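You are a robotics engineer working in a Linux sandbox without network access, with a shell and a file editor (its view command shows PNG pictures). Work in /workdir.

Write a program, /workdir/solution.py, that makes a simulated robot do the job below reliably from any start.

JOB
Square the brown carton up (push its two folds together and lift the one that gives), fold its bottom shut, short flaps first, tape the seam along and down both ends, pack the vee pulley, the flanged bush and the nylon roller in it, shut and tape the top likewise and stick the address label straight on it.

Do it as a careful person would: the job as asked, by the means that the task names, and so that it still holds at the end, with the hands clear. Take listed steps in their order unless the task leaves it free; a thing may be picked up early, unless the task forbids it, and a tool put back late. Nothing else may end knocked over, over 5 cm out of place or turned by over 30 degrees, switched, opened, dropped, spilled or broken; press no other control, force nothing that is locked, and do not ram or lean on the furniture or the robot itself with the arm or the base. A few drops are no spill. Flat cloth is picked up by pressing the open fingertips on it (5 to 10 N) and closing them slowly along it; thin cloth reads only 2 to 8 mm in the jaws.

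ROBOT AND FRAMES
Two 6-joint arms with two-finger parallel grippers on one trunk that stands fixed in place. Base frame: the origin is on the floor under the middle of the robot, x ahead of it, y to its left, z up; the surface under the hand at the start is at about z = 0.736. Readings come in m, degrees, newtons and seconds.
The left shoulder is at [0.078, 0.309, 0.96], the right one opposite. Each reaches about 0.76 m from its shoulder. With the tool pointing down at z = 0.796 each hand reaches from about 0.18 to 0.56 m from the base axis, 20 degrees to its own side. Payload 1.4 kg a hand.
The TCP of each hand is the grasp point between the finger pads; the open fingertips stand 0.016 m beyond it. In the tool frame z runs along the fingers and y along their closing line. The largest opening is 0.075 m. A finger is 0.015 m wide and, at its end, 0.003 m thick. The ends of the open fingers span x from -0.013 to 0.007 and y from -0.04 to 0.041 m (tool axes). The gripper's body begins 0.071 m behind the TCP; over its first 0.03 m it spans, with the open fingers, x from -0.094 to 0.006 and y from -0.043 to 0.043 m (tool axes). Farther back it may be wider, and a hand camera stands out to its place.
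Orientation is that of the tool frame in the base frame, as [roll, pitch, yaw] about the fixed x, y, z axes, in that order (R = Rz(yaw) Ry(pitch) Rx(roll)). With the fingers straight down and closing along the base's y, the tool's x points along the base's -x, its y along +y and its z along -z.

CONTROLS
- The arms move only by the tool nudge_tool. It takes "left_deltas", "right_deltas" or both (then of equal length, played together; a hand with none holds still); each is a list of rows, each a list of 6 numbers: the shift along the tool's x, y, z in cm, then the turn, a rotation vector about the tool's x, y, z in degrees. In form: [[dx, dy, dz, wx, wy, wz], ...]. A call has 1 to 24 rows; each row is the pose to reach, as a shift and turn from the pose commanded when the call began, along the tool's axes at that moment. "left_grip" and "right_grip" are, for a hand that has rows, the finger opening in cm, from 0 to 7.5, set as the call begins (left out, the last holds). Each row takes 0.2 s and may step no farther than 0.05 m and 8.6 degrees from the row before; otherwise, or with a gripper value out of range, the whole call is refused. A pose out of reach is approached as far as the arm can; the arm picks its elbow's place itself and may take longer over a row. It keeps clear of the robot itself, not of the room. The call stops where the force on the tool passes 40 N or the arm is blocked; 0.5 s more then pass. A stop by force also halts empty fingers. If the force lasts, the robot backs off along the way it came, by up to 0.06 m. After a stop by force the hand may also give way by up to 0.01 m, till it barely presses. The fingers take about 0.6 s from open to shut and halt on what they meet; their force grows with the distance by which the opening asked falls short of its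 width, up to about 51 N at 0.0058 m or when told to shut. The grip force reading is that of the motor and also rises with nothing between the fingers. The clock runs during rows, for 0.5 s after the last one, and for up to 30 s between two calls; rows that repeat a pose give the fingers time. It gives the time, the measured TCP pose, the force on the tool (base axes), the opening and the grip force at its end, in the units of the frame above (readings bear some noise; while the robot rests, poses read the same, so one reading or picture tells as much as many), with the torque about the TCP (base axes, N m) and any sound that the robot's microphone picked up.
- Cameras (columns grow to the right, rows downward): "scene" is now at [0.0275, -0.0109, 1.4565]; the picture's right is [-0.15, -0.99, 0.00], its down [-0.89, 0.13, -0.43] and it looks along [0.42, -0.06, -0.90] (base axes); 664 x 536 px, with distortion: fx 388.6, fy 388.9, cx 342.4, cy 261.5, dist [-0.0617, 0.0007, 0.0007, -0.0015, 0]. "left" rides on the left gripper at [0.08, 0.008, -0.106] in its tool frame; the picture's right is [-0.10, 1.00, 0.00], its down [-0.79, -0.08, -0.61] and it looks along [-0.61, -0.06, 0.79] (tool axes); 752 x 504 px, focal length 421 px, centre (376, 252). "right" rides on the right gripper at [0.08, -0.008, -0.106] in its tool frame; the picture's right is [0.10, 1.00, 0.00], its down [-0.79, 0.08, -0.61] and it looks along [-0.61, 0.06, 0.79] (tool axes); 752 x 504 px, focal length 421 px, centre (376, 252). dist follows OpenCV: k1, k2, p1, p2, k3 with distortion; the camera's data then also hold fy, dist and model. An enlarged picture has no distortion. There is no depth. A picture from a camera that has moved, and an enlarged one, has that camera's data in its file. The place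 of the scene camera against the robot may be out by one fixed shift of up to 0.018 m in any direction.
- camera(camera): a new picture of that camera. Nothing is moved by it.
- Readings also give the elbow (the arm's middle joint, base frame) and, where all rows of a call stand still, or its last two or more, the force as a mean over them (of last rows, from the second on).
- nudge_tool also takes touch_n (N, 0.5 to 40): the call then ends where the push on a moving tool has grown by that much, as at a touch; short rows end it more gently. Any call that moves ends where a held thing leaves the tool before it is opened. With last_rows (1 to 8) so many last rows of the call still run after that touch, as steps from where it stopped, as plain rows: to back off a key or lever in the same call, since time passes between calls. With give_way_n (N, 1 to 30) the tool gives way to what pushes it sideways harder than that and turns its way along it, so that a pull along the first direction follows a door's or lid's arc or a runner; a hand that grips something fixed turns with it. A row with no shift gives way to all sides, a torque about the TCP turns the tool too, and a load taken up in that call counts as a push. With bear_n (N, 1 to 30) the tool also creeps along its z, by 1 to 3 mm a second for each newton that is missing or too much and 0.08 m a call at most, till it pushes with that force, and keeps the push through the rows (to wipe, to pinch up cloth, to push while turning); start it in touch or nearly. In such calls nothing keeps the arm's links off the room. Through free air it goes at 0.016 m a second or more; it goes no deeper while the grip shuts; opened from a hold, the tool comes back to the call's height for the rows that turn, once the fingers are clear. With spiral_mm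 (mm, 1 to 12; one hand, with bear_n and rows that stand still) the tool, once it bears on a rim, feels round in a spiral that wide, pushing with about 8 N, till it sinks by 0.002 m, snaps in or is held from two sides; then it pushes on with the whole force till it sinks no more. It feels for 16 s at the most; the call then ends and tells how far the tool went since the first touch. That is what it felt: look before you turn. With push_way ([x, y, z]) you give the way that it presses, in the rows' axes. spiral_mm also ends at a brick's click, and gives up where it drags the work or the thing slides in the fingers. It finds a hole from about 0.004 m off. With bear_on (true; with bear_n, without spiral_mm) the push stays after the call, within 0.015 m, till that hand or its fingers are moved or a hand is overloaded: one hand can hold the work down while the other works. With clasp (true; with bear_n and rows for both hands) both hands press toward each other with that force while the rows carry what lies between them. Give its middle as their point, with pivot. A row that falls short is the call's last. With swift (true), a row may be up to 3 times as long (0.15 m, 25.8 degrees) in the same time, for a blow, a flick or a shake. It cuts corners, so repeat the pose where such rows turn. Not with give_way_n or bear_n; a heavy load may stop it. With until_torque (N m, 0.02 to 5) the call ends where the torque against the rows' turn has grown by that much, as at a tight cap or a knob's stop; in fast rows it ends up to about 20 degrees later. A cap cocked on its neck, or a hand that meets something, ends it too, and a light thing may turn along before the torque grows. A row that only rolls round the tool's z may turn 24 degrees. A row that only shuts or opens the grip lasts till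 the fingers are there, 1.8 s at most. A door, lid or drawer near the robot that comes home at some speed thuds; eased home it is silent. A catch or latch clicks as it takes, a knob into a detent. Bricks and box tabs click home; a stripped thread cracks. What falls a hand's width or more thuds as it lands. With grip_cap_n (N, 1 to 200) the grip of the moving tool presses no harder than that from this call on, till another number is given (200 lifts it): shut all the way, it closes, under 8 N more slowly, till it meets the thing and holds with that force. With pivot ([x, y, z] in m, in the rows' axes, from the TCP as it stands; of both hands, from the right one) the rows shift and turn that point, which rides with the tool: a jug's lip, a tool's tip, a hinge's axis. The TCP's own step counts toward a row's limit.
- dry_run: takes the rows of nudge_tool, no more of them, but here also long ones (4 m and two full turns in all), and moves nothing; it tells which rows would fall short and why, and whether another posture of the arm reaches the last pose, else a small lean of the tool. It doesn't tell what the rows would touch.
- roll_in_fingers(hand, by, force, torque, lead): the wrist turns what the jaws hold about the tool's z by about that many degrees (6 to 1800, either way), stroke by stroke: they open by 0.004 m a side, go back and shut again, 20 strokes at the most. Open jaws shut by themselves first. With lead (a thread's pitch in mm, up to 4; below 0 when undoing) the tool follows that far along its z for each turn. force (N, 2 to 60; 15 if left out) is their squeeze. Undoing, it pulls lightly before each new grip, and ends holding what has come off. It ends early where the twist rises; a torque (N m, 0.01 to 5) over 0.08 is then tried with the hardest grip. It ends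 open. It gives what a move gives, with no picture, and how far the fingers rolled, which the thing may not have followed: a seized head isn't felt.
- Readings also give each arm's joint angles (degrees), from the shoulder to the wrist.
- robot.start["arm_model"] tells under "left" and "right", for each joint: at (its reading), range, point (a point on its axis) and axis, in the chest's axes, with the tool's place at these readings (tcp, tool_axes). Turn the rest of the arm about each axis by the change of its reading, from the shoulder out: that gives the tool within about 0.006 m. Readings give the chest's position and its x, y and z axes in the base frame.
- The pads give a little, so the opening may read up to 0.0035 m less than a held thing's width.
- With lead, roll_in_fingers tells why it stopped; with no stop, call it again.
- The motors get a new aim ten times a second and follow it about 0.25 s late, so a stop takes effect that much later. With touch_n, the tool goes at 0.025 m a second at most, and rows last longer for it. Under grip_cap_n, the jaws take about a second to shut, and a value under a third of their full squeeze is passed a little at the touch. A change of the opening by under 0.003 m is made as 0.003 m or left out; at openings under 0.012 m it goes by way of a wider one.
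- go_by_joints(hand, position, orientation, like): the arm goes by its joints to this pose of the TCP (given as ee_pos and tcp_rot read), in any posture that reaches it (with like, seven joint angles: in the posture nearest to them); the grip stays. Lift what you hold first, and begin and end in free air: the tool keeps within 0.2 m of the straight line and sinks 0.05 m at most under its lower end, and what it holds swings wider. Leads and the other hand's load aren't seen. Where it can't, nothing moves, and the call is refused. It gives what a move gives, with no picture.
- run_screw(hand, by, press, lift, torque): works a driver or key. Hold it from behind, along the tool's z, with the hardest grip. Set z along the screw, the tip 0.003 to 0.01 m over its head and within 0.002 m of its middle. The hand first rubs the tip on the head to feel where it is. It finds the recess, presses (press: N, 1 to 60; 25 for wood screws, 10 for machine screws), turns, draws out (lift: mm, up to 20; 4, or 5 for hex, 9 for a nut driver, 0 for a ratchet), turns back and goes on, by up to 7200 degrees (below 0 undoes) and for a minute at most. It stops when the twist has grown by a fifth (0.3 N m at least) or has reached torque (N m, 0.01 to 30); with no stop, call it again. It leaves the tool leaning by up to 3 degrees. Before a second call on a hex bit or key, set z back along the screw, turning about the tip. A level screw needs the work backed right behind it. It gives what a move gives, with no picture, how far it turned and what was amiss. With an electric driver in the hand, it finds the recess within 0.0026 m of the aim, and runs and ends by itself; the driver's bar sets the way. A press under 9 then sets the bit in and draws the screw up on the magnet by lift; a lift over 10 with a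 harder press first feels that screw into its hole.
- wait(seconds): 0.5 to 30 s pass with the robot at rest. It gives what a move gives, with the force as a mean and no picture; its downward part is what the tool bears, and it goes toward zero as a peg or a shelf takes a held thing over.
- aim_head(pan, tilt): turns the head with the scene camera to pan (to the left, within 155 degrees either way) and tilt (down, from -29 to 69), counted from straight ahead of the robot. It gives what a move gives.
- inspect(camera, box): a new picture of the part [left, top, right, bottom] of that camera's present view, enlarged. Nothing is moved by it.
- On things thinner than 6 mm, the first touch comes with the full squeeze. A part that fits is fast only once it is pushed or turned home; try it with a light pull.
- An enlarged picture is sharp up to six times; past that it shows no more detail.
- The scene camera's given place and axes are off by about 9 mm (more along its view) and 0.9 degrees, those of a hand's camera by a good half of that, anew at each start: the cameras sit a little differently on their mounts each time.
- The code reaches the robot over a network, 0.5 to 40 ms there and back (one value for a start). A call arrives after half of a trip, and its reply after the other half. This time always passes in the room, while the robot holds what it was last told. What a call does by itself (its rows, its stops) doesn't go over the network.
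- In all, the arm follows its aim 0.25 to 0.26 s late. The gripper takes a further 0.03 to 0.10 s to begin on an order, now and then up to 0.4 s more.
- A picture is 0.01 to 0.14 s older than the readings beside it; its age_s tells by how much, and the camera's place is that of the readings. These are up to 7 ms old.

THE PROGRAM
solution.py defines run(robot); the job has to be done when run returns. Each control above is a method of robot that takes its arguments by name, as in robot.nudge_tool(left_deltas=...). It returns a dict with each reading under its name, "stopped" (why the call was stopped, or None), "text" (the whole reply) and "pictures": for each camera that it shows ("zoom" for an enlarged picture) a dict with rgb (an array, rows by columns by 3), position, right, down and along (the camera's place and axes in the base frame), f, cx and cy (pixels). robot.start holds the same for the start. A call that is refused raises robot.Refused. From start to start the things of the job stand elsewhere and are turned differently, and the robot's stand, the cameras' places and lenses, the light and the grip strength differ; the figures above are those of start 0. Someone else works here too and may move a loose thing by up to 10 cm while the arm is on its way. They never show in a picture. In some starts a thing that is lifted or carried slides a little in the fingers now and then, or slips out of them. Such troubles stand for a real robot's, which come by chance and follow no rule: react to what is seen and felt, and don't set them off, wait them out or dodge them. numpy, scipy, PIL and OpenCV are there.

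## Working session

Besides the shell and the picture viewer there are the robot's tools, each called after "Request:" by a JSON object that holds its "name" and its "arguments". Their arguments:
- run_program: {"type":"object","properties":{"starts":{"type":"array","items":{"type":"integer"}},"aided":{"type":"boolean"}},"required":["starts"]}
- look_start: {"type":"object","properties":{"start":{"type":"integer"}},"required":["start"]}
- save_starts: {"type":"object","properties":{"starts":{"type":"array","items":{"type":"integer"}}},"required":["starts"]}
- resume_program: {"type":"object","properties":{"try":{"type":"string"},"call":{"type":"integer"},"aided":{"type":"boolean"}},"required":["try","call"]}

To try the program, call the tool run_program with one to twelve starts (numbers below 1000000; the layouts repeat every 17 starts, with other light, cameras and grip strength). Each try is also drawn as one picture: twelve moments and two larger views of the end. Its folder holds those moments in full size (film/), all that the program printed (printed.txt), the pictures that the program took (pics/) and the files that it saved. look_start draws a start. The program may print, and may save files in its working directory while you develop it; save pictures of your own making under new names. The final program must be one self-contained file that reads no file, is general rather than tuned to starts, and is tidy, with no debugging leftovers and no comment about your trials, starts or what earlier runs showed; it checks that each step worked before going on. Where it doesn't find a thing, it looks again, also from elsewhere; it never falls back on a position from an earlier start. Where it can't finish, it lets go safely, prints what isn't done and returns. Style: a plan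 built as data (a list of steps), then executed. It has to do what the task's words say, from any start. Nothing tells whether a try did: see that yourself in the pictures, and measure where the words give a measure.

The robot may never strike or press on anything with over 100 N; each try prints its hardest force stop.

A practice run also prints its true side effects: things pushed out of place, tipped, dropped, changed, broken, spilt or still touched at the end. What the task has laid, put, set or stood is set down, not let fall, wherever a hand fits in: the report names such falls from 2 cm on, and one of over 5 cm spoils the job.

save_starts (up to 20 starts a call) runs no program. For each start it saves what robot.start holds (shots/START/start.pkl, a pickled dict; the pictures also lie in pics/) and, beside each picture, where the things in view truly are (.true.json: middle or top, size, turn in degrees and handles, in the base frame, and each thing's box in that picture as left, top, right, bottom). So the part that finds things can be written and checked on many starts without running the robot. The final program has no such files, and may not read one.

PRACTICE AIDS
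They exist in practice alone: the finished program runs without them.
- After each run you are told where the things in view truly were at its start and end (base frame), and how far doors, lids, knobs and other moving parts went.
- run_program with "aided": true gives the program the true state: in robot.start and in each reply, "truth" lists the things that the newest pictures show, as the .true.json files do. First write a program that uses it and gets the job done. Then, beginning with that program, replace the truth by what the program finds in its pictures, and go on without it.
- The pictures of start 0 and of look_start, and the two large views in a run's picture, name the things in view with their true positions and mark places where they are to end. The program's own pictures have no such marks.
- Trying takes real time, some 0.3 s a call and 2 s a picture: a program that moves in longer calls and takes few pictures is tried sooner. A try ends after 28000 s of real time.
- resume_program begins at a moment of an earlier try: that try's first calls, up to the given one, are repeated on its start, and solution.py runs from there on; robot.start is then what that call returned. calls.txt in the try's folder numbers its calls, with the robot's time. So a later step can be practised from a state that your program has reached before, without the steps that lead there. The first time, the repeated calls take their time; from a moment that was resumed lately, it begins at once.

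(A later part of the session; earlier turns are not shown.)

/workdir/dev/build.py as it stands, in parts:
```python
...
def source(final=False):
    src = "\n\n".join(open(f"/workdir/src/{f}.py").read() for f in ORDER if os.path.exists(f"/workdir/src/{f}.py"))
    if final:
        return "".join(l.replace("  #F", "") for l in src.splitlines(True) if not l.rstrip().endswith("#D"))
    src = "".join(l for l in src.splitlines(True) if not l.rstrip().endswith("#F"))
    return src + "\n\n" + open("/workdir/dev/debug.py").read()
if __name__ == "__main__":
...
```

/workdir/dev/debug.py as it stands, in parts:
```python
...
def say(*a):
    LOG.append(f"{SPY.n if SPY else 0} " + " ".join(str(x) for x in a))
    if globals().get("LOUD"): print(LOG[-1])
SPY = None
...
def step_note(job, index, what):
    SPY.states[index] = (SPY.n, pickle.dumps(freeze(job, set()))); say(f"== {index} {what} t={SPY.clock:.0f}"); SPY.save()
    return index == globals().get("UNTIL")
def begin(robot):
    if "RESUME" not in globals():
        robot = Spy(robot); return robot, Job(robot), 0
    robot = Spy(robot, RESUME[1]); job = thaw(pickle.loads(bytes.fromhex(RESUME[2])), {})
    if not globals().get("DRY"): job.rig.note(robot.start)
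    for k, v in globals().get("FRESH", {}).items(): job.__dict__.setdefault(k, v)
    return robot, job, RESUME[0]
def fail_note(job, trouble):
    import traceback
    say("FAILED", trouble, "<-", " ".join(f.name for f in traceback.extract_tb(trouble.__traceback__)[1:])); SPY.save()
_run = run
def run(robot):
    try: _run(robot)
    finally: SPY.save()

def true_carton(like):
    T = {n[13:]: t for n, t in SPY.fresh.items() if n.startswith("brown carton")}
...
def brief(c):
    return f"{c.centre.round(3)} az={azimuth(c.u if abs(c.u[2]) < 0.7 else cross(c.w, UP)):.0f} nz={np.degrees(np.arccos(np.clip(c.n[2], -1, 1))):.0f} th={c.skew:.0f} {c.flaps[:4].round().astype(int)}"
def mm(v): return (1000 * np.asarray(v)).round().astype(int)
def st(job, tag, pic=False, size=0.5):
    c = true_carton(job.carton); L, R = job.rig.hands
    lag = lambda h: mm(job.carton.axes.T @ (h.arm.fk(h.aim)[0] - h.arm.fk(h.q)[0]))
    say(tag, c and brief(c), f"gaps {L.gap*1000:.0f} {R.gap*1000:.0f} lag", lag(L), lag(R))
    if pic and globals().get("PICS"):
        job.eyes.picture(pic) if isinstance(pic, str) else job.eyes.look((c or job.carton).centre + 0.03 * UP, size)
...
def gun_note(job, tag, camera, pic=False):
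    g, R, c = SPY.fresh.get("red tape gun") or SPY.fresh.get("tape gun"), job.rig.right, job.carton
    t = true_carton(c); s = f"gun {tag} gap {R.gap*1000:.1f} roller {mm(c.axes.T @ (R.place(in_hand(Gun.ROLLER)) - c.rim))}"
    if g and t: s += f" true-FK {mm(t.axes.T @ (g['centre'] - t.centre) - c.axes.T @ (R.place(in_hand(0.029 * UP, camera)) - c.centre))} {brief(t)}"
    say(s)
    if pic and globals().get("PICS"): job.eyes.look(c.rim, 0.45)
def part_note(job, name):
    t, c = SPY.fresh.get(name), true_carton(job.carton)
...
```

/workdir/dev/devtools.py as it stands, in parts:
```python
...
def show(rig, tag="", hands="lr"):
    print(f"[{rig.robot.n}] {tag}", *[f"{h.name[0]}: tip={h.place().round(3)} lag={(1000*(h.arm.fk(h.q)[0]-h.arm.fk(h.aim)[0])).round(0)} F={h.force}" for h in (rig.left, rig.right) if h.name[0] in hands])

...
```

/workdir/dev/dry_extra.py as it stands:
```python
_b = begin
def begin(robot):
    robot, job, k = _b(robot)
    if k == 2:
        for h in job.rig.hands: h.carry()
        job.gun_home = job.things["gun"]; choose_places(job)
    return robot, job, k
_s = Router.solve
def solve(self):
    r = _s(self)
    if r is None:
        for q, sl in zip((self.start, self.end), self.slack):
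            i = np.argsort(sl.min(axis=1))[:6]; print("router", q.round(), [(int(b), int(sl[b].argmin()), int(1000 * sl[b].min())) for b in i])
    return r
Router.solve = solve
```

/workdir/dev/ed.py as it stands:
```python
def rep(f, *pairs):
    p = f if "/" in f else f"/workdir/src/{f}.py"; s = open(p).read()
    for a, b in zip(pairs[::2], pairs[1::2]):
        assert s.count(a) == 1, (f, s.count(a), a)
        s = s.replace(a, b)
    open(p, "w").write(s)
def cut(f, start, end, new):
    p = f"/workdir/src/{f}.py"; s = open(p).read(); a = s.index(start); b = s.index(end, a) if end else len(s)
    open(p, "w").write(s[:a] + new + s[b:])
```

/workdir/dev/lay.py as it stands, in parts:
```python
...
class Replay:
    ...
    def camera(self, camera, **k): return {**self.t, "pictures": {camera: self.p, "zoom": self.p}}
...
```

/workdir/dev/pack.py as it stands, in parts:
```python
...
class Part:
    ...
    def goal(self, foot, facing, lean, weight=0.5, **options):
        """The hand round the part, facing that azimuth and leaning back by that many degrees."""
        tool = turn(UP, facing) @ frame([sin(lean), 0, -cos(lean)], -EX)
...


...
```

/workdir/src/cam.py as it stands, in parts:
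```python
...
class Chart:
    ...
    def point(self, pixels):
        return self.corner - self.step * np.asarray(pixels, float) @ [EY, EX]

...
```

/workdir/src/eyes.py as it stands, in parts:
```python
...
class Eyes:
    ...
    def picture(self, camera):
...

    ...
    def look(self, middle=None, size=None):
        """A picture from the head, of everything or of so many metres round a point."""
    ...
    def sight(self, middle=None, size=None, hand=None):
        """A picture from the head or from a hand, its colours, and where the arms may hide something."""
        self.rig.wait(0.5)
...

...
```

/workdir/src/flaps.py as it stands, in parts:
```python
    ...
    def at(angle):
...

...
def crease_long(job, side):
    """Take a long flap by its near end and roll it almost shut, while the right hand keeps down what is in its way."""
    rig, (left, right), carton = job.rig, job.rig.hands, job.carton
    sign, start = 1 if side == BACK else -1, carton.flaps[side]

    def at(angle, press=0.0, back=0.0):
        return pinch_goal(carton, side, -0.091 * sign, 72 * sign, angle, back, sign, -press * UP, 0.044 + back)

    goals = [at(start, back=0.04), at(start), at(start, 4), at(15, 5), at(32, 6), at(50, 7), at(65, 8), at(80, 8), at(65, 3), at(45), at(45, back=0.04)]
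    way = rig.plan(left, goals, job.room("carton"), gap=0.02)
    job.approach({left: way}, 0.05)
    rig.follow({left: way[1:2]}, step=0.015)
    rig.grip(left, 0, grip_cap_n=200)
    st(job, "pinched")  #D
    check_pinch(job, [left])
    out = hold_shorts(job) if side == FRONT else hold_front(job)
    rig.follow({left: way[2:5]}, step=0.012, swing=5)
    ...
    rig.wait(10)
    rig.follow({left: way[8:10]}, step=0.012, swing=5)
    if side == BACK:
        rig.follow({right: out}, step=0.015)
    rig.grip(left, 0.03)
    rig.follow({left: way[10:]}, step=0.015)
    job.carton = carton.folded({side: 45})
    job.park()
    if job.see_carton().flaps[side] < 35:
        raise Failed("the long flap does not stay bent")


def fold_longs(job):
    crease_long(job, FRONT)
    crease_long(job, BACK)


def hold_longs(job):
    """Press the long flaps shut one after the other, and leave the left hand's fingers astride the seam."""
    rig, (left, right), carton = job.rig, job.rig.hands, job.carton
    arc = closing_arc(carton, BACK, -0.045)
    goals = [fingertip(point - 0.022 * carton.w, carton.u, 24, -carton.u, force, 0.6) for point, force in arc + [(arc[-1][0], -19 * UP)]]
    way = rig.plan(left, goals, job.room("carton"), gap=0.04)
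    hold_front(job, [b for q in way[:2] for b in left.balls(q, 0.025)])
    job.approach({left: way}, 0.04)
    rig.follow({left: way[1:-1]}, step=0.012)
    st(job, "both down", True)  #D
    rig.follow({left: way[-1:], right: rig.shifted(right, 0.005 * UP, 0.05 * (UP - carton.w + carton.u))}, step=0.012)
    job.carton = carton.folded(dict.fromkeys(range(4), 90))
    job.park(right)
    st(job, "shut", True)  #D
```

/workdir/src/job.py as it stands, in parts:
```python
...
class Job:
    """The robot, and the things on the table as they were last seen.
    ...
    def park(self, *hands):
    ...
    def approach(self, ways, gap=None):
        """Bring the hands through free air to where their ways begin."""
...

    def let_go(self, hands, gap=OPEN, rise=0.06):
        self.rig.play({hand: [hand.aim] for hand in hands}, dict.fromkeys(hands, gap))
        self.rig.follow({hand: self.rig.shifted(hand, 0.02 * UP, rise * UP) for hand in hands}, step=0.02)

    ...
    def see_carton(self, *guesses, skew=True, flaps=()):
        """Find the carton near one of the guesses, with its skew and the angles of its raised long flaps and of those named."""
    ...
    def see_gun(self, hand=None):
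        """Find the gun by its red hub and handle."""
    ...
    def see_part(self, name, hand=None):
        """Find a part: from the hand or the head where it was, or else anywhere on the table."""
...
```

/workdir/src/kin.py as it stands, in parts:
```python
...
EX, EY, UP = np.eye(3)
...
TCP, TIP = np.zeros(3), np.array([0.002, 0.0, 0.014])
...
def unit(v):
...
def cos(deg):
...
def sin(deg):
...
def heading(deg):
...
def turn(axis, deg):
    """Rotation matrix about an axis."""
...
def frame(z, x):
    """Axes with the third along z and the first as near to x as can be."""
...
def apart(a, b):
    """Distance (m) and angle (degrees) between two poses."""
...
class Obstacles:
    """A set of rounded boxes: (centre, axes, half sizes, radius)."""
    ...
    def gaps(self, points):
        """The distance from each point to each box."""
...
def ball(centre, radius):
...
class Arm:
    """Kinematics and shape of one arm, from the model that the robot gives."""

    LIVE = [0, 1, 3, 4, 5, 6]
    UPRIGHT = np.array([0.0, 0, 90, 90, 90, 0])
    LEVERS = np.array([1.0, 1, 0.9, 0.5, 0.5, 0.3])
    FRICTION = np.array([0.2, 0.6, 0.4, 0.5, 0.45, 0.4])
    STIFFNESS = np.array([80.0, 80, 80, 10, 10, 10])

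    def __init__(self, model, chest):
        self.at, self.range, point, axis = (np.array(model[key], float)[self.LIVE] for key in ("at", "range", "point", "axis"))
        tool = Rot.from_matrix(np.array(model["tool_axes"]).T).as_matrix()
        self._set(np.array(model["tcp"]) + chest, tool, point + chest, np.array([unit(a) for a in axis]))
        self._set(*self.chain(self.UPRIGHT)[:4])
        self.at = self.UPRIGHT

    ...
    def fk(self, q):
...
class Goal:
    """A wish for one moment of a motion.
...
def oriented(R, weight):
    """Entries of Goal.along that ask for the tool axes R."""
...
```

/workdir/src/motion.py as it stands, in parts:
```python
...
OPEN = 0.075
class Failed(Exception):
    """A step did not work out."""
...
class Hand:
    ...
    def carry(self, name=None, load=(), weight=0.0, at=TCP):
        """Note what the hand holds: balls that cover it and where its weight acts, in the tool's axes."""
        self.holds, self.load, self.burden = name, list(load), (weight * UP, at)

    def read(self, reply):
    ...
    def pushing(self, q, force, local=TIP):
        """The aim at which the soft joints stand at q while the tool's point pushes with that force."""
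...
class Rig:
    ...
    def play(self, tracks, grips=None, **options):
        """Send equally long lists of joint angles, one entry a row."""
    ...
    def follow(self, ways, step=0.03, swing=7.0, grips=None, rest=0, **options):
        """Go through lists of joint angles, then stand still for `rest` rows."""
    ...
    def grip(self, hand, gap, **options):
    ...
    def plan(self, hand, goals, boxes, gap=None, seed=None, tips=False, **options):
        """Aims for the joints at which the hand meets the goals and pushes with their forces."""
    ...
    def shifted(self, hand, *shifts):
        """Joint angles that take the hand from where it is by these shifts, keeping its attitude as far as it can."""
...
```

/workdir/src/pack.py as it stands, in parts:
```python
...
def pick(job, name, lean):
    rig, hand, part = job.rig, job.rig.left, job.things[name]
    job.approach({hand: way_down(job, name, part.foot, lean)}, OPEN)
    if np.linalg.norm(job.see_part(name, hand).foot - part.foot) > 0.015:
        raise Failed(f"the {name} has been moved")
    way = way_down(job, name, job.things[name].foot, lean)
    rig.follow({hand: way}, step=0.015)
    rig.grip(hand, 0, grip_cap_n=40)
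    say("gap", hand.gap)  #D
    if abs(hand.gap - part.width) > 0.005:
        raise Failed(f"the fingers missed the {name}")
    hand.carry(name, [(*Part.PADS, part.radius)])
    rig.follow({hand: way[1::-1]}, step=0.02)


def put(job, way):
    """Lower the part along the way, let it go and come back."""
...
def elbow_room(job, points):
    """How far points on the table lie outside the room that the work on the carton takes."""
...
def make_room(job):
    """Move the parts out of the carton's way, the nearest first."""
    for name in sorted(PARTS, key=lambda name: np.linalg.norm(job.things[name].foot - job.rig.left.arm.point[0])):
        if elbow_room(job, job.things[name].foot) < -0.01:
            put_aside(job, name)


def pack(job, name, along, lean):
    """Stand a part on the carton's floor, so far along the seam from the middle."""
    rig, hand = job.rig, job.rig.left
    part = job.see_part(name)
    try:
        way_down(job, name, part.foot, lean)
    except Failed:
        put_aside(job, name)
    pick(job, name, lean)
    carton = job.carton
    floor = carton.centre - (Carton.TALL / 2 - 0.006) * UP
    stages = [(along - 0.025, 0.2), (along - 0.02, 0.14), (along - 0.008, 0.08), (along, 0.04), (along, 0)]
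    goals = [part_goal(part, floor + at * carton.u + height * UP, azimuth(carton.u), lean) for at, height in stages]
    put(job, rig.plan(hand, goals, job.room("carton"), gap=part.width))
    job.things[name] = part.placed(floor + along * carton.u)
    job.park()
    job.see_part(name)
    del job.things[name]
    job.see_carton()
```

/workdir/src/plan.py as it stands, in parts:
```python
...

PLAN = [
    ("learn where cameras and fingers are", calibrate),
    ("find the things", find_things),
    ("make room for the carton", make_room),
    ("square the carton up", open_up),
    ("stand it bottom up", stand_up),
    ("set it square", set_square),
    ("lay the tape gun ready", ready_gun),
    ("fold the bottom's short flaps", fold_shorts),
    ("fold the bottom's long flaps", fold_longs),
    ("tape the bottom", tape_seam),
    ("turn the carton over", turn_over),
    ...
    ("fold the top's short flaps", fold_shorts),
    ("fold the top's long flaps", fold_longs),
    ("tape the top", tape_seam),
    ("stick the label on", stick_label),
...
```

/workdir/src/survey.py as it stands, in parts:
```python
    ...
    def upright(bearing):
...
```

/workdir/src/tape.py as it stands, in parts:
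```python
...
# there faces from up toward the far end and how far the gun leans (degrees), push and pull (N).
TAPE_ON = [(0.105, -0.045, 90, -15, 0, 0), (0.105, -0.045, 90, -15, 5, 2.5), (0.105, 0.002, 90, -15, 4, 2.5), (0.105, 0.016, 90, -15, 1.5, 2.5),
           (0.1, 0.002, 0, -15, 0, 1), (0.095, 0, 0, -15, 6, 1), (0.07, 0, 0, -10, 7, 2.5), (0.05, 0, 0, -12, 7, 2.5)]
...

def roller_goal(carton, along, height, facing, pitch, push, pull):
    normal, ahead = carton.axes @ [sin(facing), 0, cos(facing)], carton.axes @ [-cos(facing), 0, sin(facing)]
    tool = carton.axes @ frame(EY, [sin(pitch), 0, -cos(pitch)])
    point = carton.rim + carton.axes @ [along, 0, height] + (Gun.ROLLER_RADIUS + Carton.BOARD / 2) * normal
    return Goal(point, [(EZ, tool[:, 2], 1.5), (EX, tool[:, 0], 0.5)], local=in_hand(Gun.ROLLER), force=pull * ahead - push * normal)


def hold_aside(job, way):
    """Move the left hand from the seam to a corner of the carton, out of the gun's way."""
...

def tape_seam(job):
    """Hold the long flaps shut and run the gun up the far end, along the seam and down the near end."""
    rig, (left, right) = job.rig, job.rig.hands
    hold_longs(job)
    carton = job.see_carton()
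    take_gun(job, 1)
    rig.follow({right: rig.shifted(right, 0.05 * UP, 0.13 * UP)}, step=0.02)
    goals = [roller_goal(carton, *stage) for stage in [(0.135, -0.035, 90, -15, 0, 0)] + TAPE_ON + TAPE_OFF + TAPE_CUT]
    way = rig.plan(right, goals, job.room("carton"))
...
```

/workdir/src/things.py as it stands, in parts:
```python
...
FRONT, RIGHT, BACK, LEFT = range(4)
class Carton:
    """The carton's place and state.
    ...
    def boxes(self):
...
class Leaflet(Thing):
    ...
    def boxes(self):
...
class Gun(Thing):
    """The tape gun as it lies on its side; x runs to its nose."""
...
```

View /workdir/my/a.png

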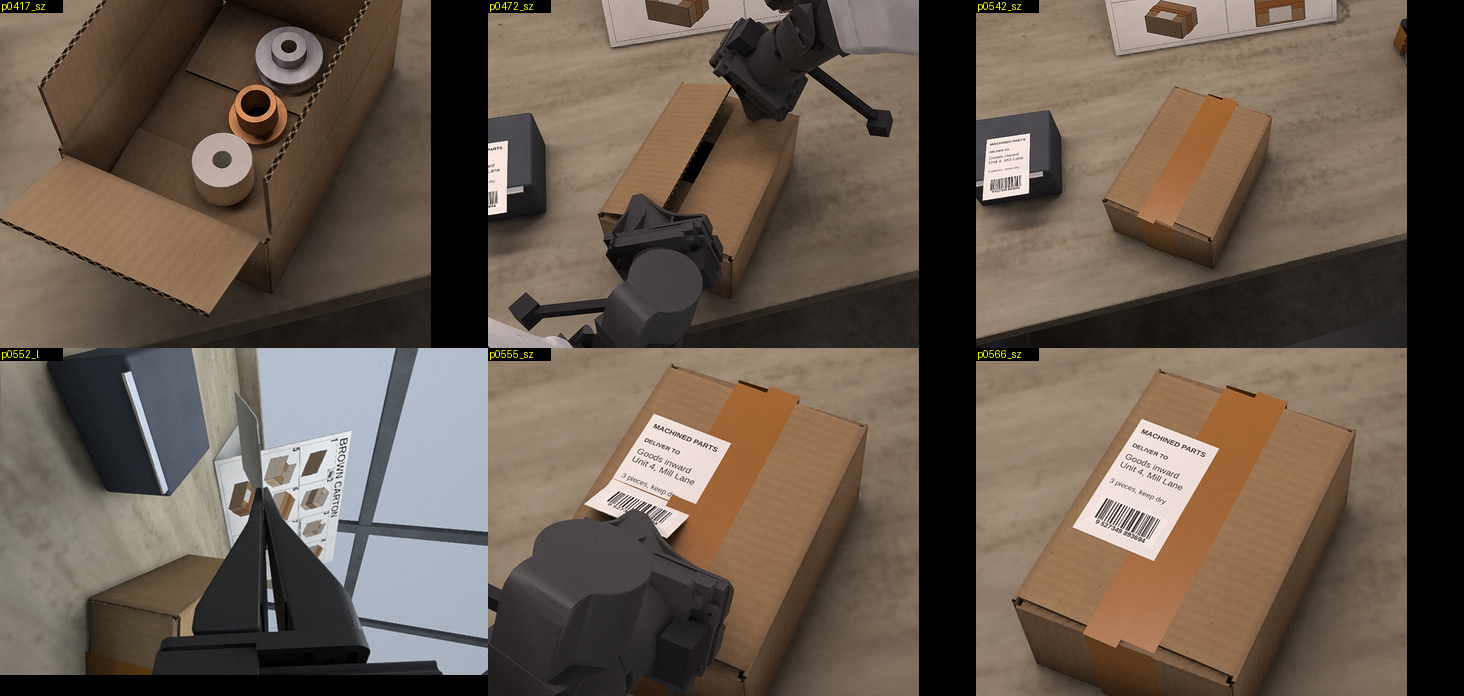

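```bash
cd /workdir
python3 - <<'E'
exec(open('/workdir/dev/ed.py').read())
rep('kin','''        tool = Rot.from_matrix(np.array(model["tool_axes"]).T).as_matrix()
''','''        self.range[2, 0] = self.STRETCHED
        tool = Rot.from_matrix(np.array(model["tool_axes"]).T).as_matrix()
''','''    UPRIGHT = np.array([0.0, 0, 90, 90, 90, 0])
''','''    STRETCHED = 20
    UPRIGHT = np.array([0.0, 0, 90, 90, 90, 0])
''')
rep('flaps','< -1:','< 0.001:','at(80, 8)','at(77, 8)','flaps[side] < 35','flaps[side] < 30')
cut('tape','TAPE_ON =','def roller_goal','''TAPE_ON = [(0.135, -0.04, 90, -15, 0, 0), (0.105, -0.05, 90, -15, 0, 0), (0.105, -0.05, 90, -15, 5, 2), (0.105, -0.002, 90, -15, 4, 2.5),
           (0.105, 0.012, 90, -15, 1.5, 2.5), (0.1, 0.002, 0, -15, 0, 1), (0.095, 0, 0, -15, 6, 1), (0.07, 0, 0, -10, 7, 2), (0.05, 0, 0, -12, 7, 2)]
TAPE_OFF = [(0, 0, 0, 5, 7, 1.5), (-0.05, 0, 0, 25, 6, 1.5), (-0.095, 0, 0, 40, 5, 1.5), (-0.125, 0, 0, 45, 2, 1.5),
            (-0.12, -0.015, -90, 48, 0, 1.5), (-0.105, -0.015, -90, 50, 4, 1.5), (-0.105, -0.05, -90, 52, 4, 1.5)]
TAPE_CUT = [(-0.105, -0.05, -90, pitch, 4, 1) for pitch in (46, 42, 38, 34, 28, 20)]

# The tool's axes in those of the gun: for turning it on the table, and for taping.
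TO_TURN, TO_TAPE = frame([sin(30), 0, -cos(30)], -EX), frame(-UP, EX)


def in_hand(point, hold=TO_TAPE):
    return (point - Gun.GRIP) @ hold


def handle_goal(gun, hold, height):
    return Goal(gun.at(Gun.GRIP) + height * UP, oriented(gun.axes @ hold, 1.0), local=TCP)


def take_gun(job, hold):
    rig, hand, gun = job.rig, job.rig.right, job.see_gun()
    way = rig.plan(hand, [handle_goal(gun, hold, height) for height in (0.08, 0.04, 0.0)], job.room("gun"), gap=OPEN)
    job.approach({hand: way}, OPEN)
    rig.follow({hand: way[1:]}, step=0.02)
    rig.grip(hand, 0, grip_cap_n=200)
    if abs(hand.gap - Gun.HANDLE) > 0.006:
        raise Failed("the fingers missed the gun's handle")
    hand.carry("gun", [(*in_hand(point, hold), radius) for point, radius in Gun.BALLS], Gun.WEIGHT, in_hand(Gun.MASS, hold))
    hand.lay_down = lambda: lay_gun(job, gun, hold)
    rig.follow({hand: rig.shifted(hand, 0.02 * UP)}, step=0.015)
    gun_note(job, "taken", hold)  #D


def lay_gun(job, gun, hold):
    rig, hand = job.rig, job.rig.right
    if hand.place()[2] > job.table + 0.08:
        job.approach({hand: rig.plan(hand, [handle_goal(gun, hold, 0.08)], job.room())})
    rig.follow({hand: rig.plan(hand, [handle_goal(gun, hold, 0.02)], job.room(sunk=0.03), seed=hand.q)}, step=0.02, swing=6)
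    hand.carry()
    way = rig.plan(hand, [handle_goal(gun, hold, height) for height in (0.0, 0.08)], job.room("gun"), seed=hand.q)
    rig.follow({hand: way[:1]}, step=0.01)
    gun_note(job, "laid", hold)  #D
    rig.grip(hand, OPEN)
    rig.follow({hand: way[1:]}, step=0.02)
    job.things["gun"] = gun


def ready_place(job):
    """Where the gun is to lie so that the wrist can take it for taping."""
    shoulder = job.rig.right.arm.point[0] * [1, 1, 0] + job.table * UP
    others = Obstacles(job.things["leaflet"].boxes() + [ball(job.upright.centre + 0.15 * (job.upright.u - UP), 0.12)])

    def place(bearing, reach):
        axes = turn(UP, bearing + 80)
        return Gun(shoulder + reach * heading(bearing) - axes @ (Gun.GRIP * [1, 1, 0]), axes)

    def cost(gun):
        points = gun.at([Gun.ROLL, Gun.ROLLER, Gun.GRIP])
        room = min(others.gaps(points).min() - 0.09, min(map(job.inset, points)) - 0.04, 0)
        return np.linalg.norm(gun.foot - job.gun_home.foot) - 5 * room

    return min((place(bearing, reach) for bearing in range(-60, -20, 3) for reach in np.arange(0.36, 0.47, 0.02)), key=cost)


def bring_gun(job, goal):
    def off():
        job.park()
        gun = job.see_gun()
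        return np.any(np.array(apart((gun.foot, gun.axes), (goal.foot, goal.axes))) > [0.025, 9])

    if off():
        take_gun(job, TO_TURN)
        lay_gun(job, goal, TO_TURN)
        if off():
            raise Failed("the gun does not lie as it should")


def ready_gun(job):
    bring_gun(job, ready_place(job))


def return_gun(job):
    bring_gun(job, job.gun_home)


''')
cut('tape','def tape_seam',None,'''def run_gun(job):
    """Hold the long flaps shut and run the gun up the far end, along the seam and down the near end, then tip it to cut."""
    rig, (left, right) = job.rig, job.rig.hands
    ready_gun(job)
    hold_longs(job)
    carton = job.see_carton()
    take_gun(job, TO_TAPE)
    rig.follow({right: rig.shifted(right, 0.05 * UP, 0.13 * UP)}, step=0.02)
    goals = [roller_goal(carton, *stage) for stage in TAPE_ON + TAPE_OFF + TAPE_CUT]
    way = rig.plan(right, goals, job.room("carton"))
    job.approach({right: way})
    gun_note(job, "ready", TO_TAPE, True)  #D

    def roll(first, last):
        rig.follow({right: way[first:last], left: [left.pushing(held, -0.6 * g.force * [1, 1, 0]) for g in goals[first:last]]}, step=0.008, swing=3)
        gun_note(job, last, TO_TAPE)  #D

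    held = left.aim
    roll(1, len(TAPE_ON))
    hold_aside(job, way[len(TAPE_ON):])
    held, rig.sounds = left.aim, []
    roll(len(TAPE_ON), -len(TAPE_CUT))
    for stage in range(len(way))[-len(TAPE_CUT):]:
        if "snap" not in " ".join(rig.sounds):
            roll(stage, stage + 1)
    rig.follow({right: rig.shifted(right, -0.02 * carton.u, 0.1 * UP - 0.035 * carton.u), left: [held]}, step=0.015)
    rig.follow({left: rig.shifted(left, 0.005 * UP, 0.05 * UP + 0.03 * carton.w)}, step=0.015)
    job.park(left)
    lay_gun(job, ready_place(job), TO_TAPE)
    job.park()


def tape_seam(job):
    run_gun(job)
    carton = job.see_carton()
    job.show(job.rig.right, carton.centre + Carton.LONG / 2 * carton.u, carton.axes @ [0.1, -0.1, 0.1])
    job.eyes.sight(hand=job.rig.right)
    job.park()
''')
rep('job','''    def let_go(''','''    def show(self, hand, point, offset):
        """Aim a hand's camera at a point, from about that offset."""
        place, axes = self.eyes.mounts[hand]
        self.approach({hand: self.rig.plan(hand, [Goal(point + offset, [(axes[:, 2], -unit(offset), 1.0)], local=place)], self.room(), margin=0.03)})

    def back_off(self):
        """Ease off, let go of whatever is not being carried, put down what is, and clear the table."""
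        rig = self.rig
        free = [hand for hand in rig.hands if not hand.holds or hand.gap < 0.01]
        for hand in free:
            hand.carry()
        low = [hand for hand in rig.hands if hand.place()[2] < self.table + 0.3]
        if low:
            rig.follow({hand: rig.shifted(hand, 0 * UP) for hand in low}, step=0.015)
            rig.play({hand: [hand.aim] for hand in low}, {hand: min(OPEN, hand.gap + 0.02) for hand in free})
            out = {hand: -0.05 * hand.arm.fk(hand.q)[1][:, 2] * (hand in free) for hand in low}
            rig.follow({hand: rig.shifted(hand, out[hand] + 0.01 * UP, out[hand] + 0.08 * UP) for hand in low}, step=0.015)
        self.park(*free)
        for hand in rig.hands:
            if hand.holds:
                hand.lay_down()
        self.park()

    def let_go(''')
rep('motion','self.holds, self.load, self.burden = name, list(load), (weight * UP, at)','self.holds, self.load, self.burden, self.lay_down = name, list(load), (weight * UP, at), None')
rep('pack','''    rig.follow({hand: way[1::-1]}, step=0.02)
''','''    hand.lay_down = lambda: put(job, way)
    rig.follow({hand: way[1::-1]}, step=0.02)
''','''        if elbow_room(job, job.things[name].foot) < -0.01:''','''        job.park()
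        if elbow_room(job, job.see_part(name).foot) < -0.01:''')
rep('plan','''    ("lay the tape gun ready", ready_gun),
''','''    ("lay the tape gun ready", ready_gun),
''','''    ("fold the bottom's long flaps", fold_longs),
''','''    ("fold the bottom's first long flap", crease_long, FRONT),
    ("fold the bottom's second long flap", crease_long, BACK),
''','''    ("fold the top's long flaps", fold_longs),
''','''    ("fold the top's first long flap", crease_long, FRONT),
    ("fold the top's second long flap", crease_long, BACK),
''')
cut('flaps','def fold_longs','def hold_longs','')
cut('plan','def run(',None,'''def attempt(job, action, *details):
    """Do something; gives what went wrong, if anything did."""
    try:
        action(job, *details)
    except (Failed, job.robot.Refused) as trouble:
        fail_note(job, trouble)  #D
        return trouble
    return None


def run(robot):
    robot, job, first = begin(robot)  #D
    job = Job(robot)  #F
    for index, (what, *step) in enumerate(PLAN):
        if index < first: continue  #D
        if step_note(job, index, what): return  #D
        for _ in range(ATTEMPTS):
            trouble = attempt(job, *step)
            if trouble is None:
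                break
            if attempt(job, Job.back_off):
                attempt(job, Job.back_off)
        else:
            print(f"Could not {what}: {trouble}.")  #D
            print(f"Could not {what}: {trouble}. Also not done: {', '.join(later[0] for later in PLAN[index + 1:]) or 'nothing'}.")  #F
            return
    step_note(job, len(PLAN), "end")  #D
''')
rep('plan','PLAN = [','ATTEMPTS = 3\nPLAN = [')
rep('/workdir/dev/debug.py','''    try: _run(robot)
''','''    try:
        _run(robot)
        if not globals().get("DRY"): SPY.camera(camera="scene"); robot.aim_head(pan=-150, tilt=-20)
''','''def fail_note(job, trouble):
    import traceback
''','''def fail_note(job, trouble):
    import traceback
    if not globals().get("DRY") and "carton" in job.things: st(job, "at failure"); job.eyes.look(job.carton.centre, 0.9)
''','''{brief(t)}"
    say(s)
    if pic and globals().get("PICS"): job.eyes.look(c.rim, 0.45)''','''{brief(t)}"
    if g: p, M = R.arm.fk(R.q); s += f" slip {mm((g['centre'] - p) @ M - in_hand(0.029 * UP, camera))}"
    say(s)
    if pic: job.eyes.picture("right")''')
E
cat > dev/sum.sh <<'E'
#!/bin/bash
# sum.sh FIRST [LAST]: failures and last step of runs
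for n in $(seq $1 ${2:-$1}); do for d in /workdir/runs/$(printf %03d $n)_start*; do echo "## $(basename $d): $(grep '==' $d/say.txt | tail -1)"
awk '/==/{s=$3} /FAILED/ || (/ ! / && !/heard.: .(rip|snap)/){print " #" s " " $0}' $d/say.txt | cut -c1-${W:-170} | head -${N:-8}; done; done
E
chmod +x dev/sum.sh; python3 dev/dry.py 54_1:2 54_2:2 54_3:2 | grep -o "plan [^|]*\|FAILED.*\|Error.*" | grep -v "pinch_shorts\|stand_up\|hold_\|tip_over"; python3 dev/build.py
```

```text
Traceback (most recent call last):
  File "/workdir/dev/dry.py", line 36, in <module>
    ARG = a.split(":")[0], int(a.split(":")[1]); LOG.clear(); t = time.time(); f = Fake(); run(f)
                                                                                           ~~~^^^
  File "src", line 2116, in run
  File "src", line 2027, in run
  File "src", line 2014, in attempt
  File "src", line 1778, in tape_seam
  File "src", line 819, in sight
  File "src", line 789, in picture
KeyError: 'right'
```

```bash
cd /workdir && echo 'Eyes.sight = lambda *a, **k: None' >> dev/dry_extra.py; python3 dev/dry.py 54_1:2 54_2:2 54_3:2 | grep -o "plan [^|]*\|FAILED.*\|Error.*" | grep -v "pinch_shorts\|stand_up\|hold_\|tip_over"; python3 dev/build.py
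```

```text
plan right in show: miss 1 depth -27 off 16 
plan left in pack: miss 3 depth 3 off 0 
plan left in crease_long: miss 0 depth -6 off 16 
plan right in show: miss 1 depth -28 off 13 
plan right in show: miss 1 depth -27 off 18 
plan left in pack: miss 3 depth 3 off 0 
plan left in crease_long: miss 0 depth -6 off 16 
plan right in show: miss 1 depth -28 off 16 
plan left in take_label: miss 3 depth -2 off 34 
plan right in show: miss 1 depth -28 off 14 
plan left in pack: miss 3 depth 3 off 0 
plan left in crease_long: miss 1 depth -6 off 20 
plan right in show: miss 1 depth -28 off 12 
```

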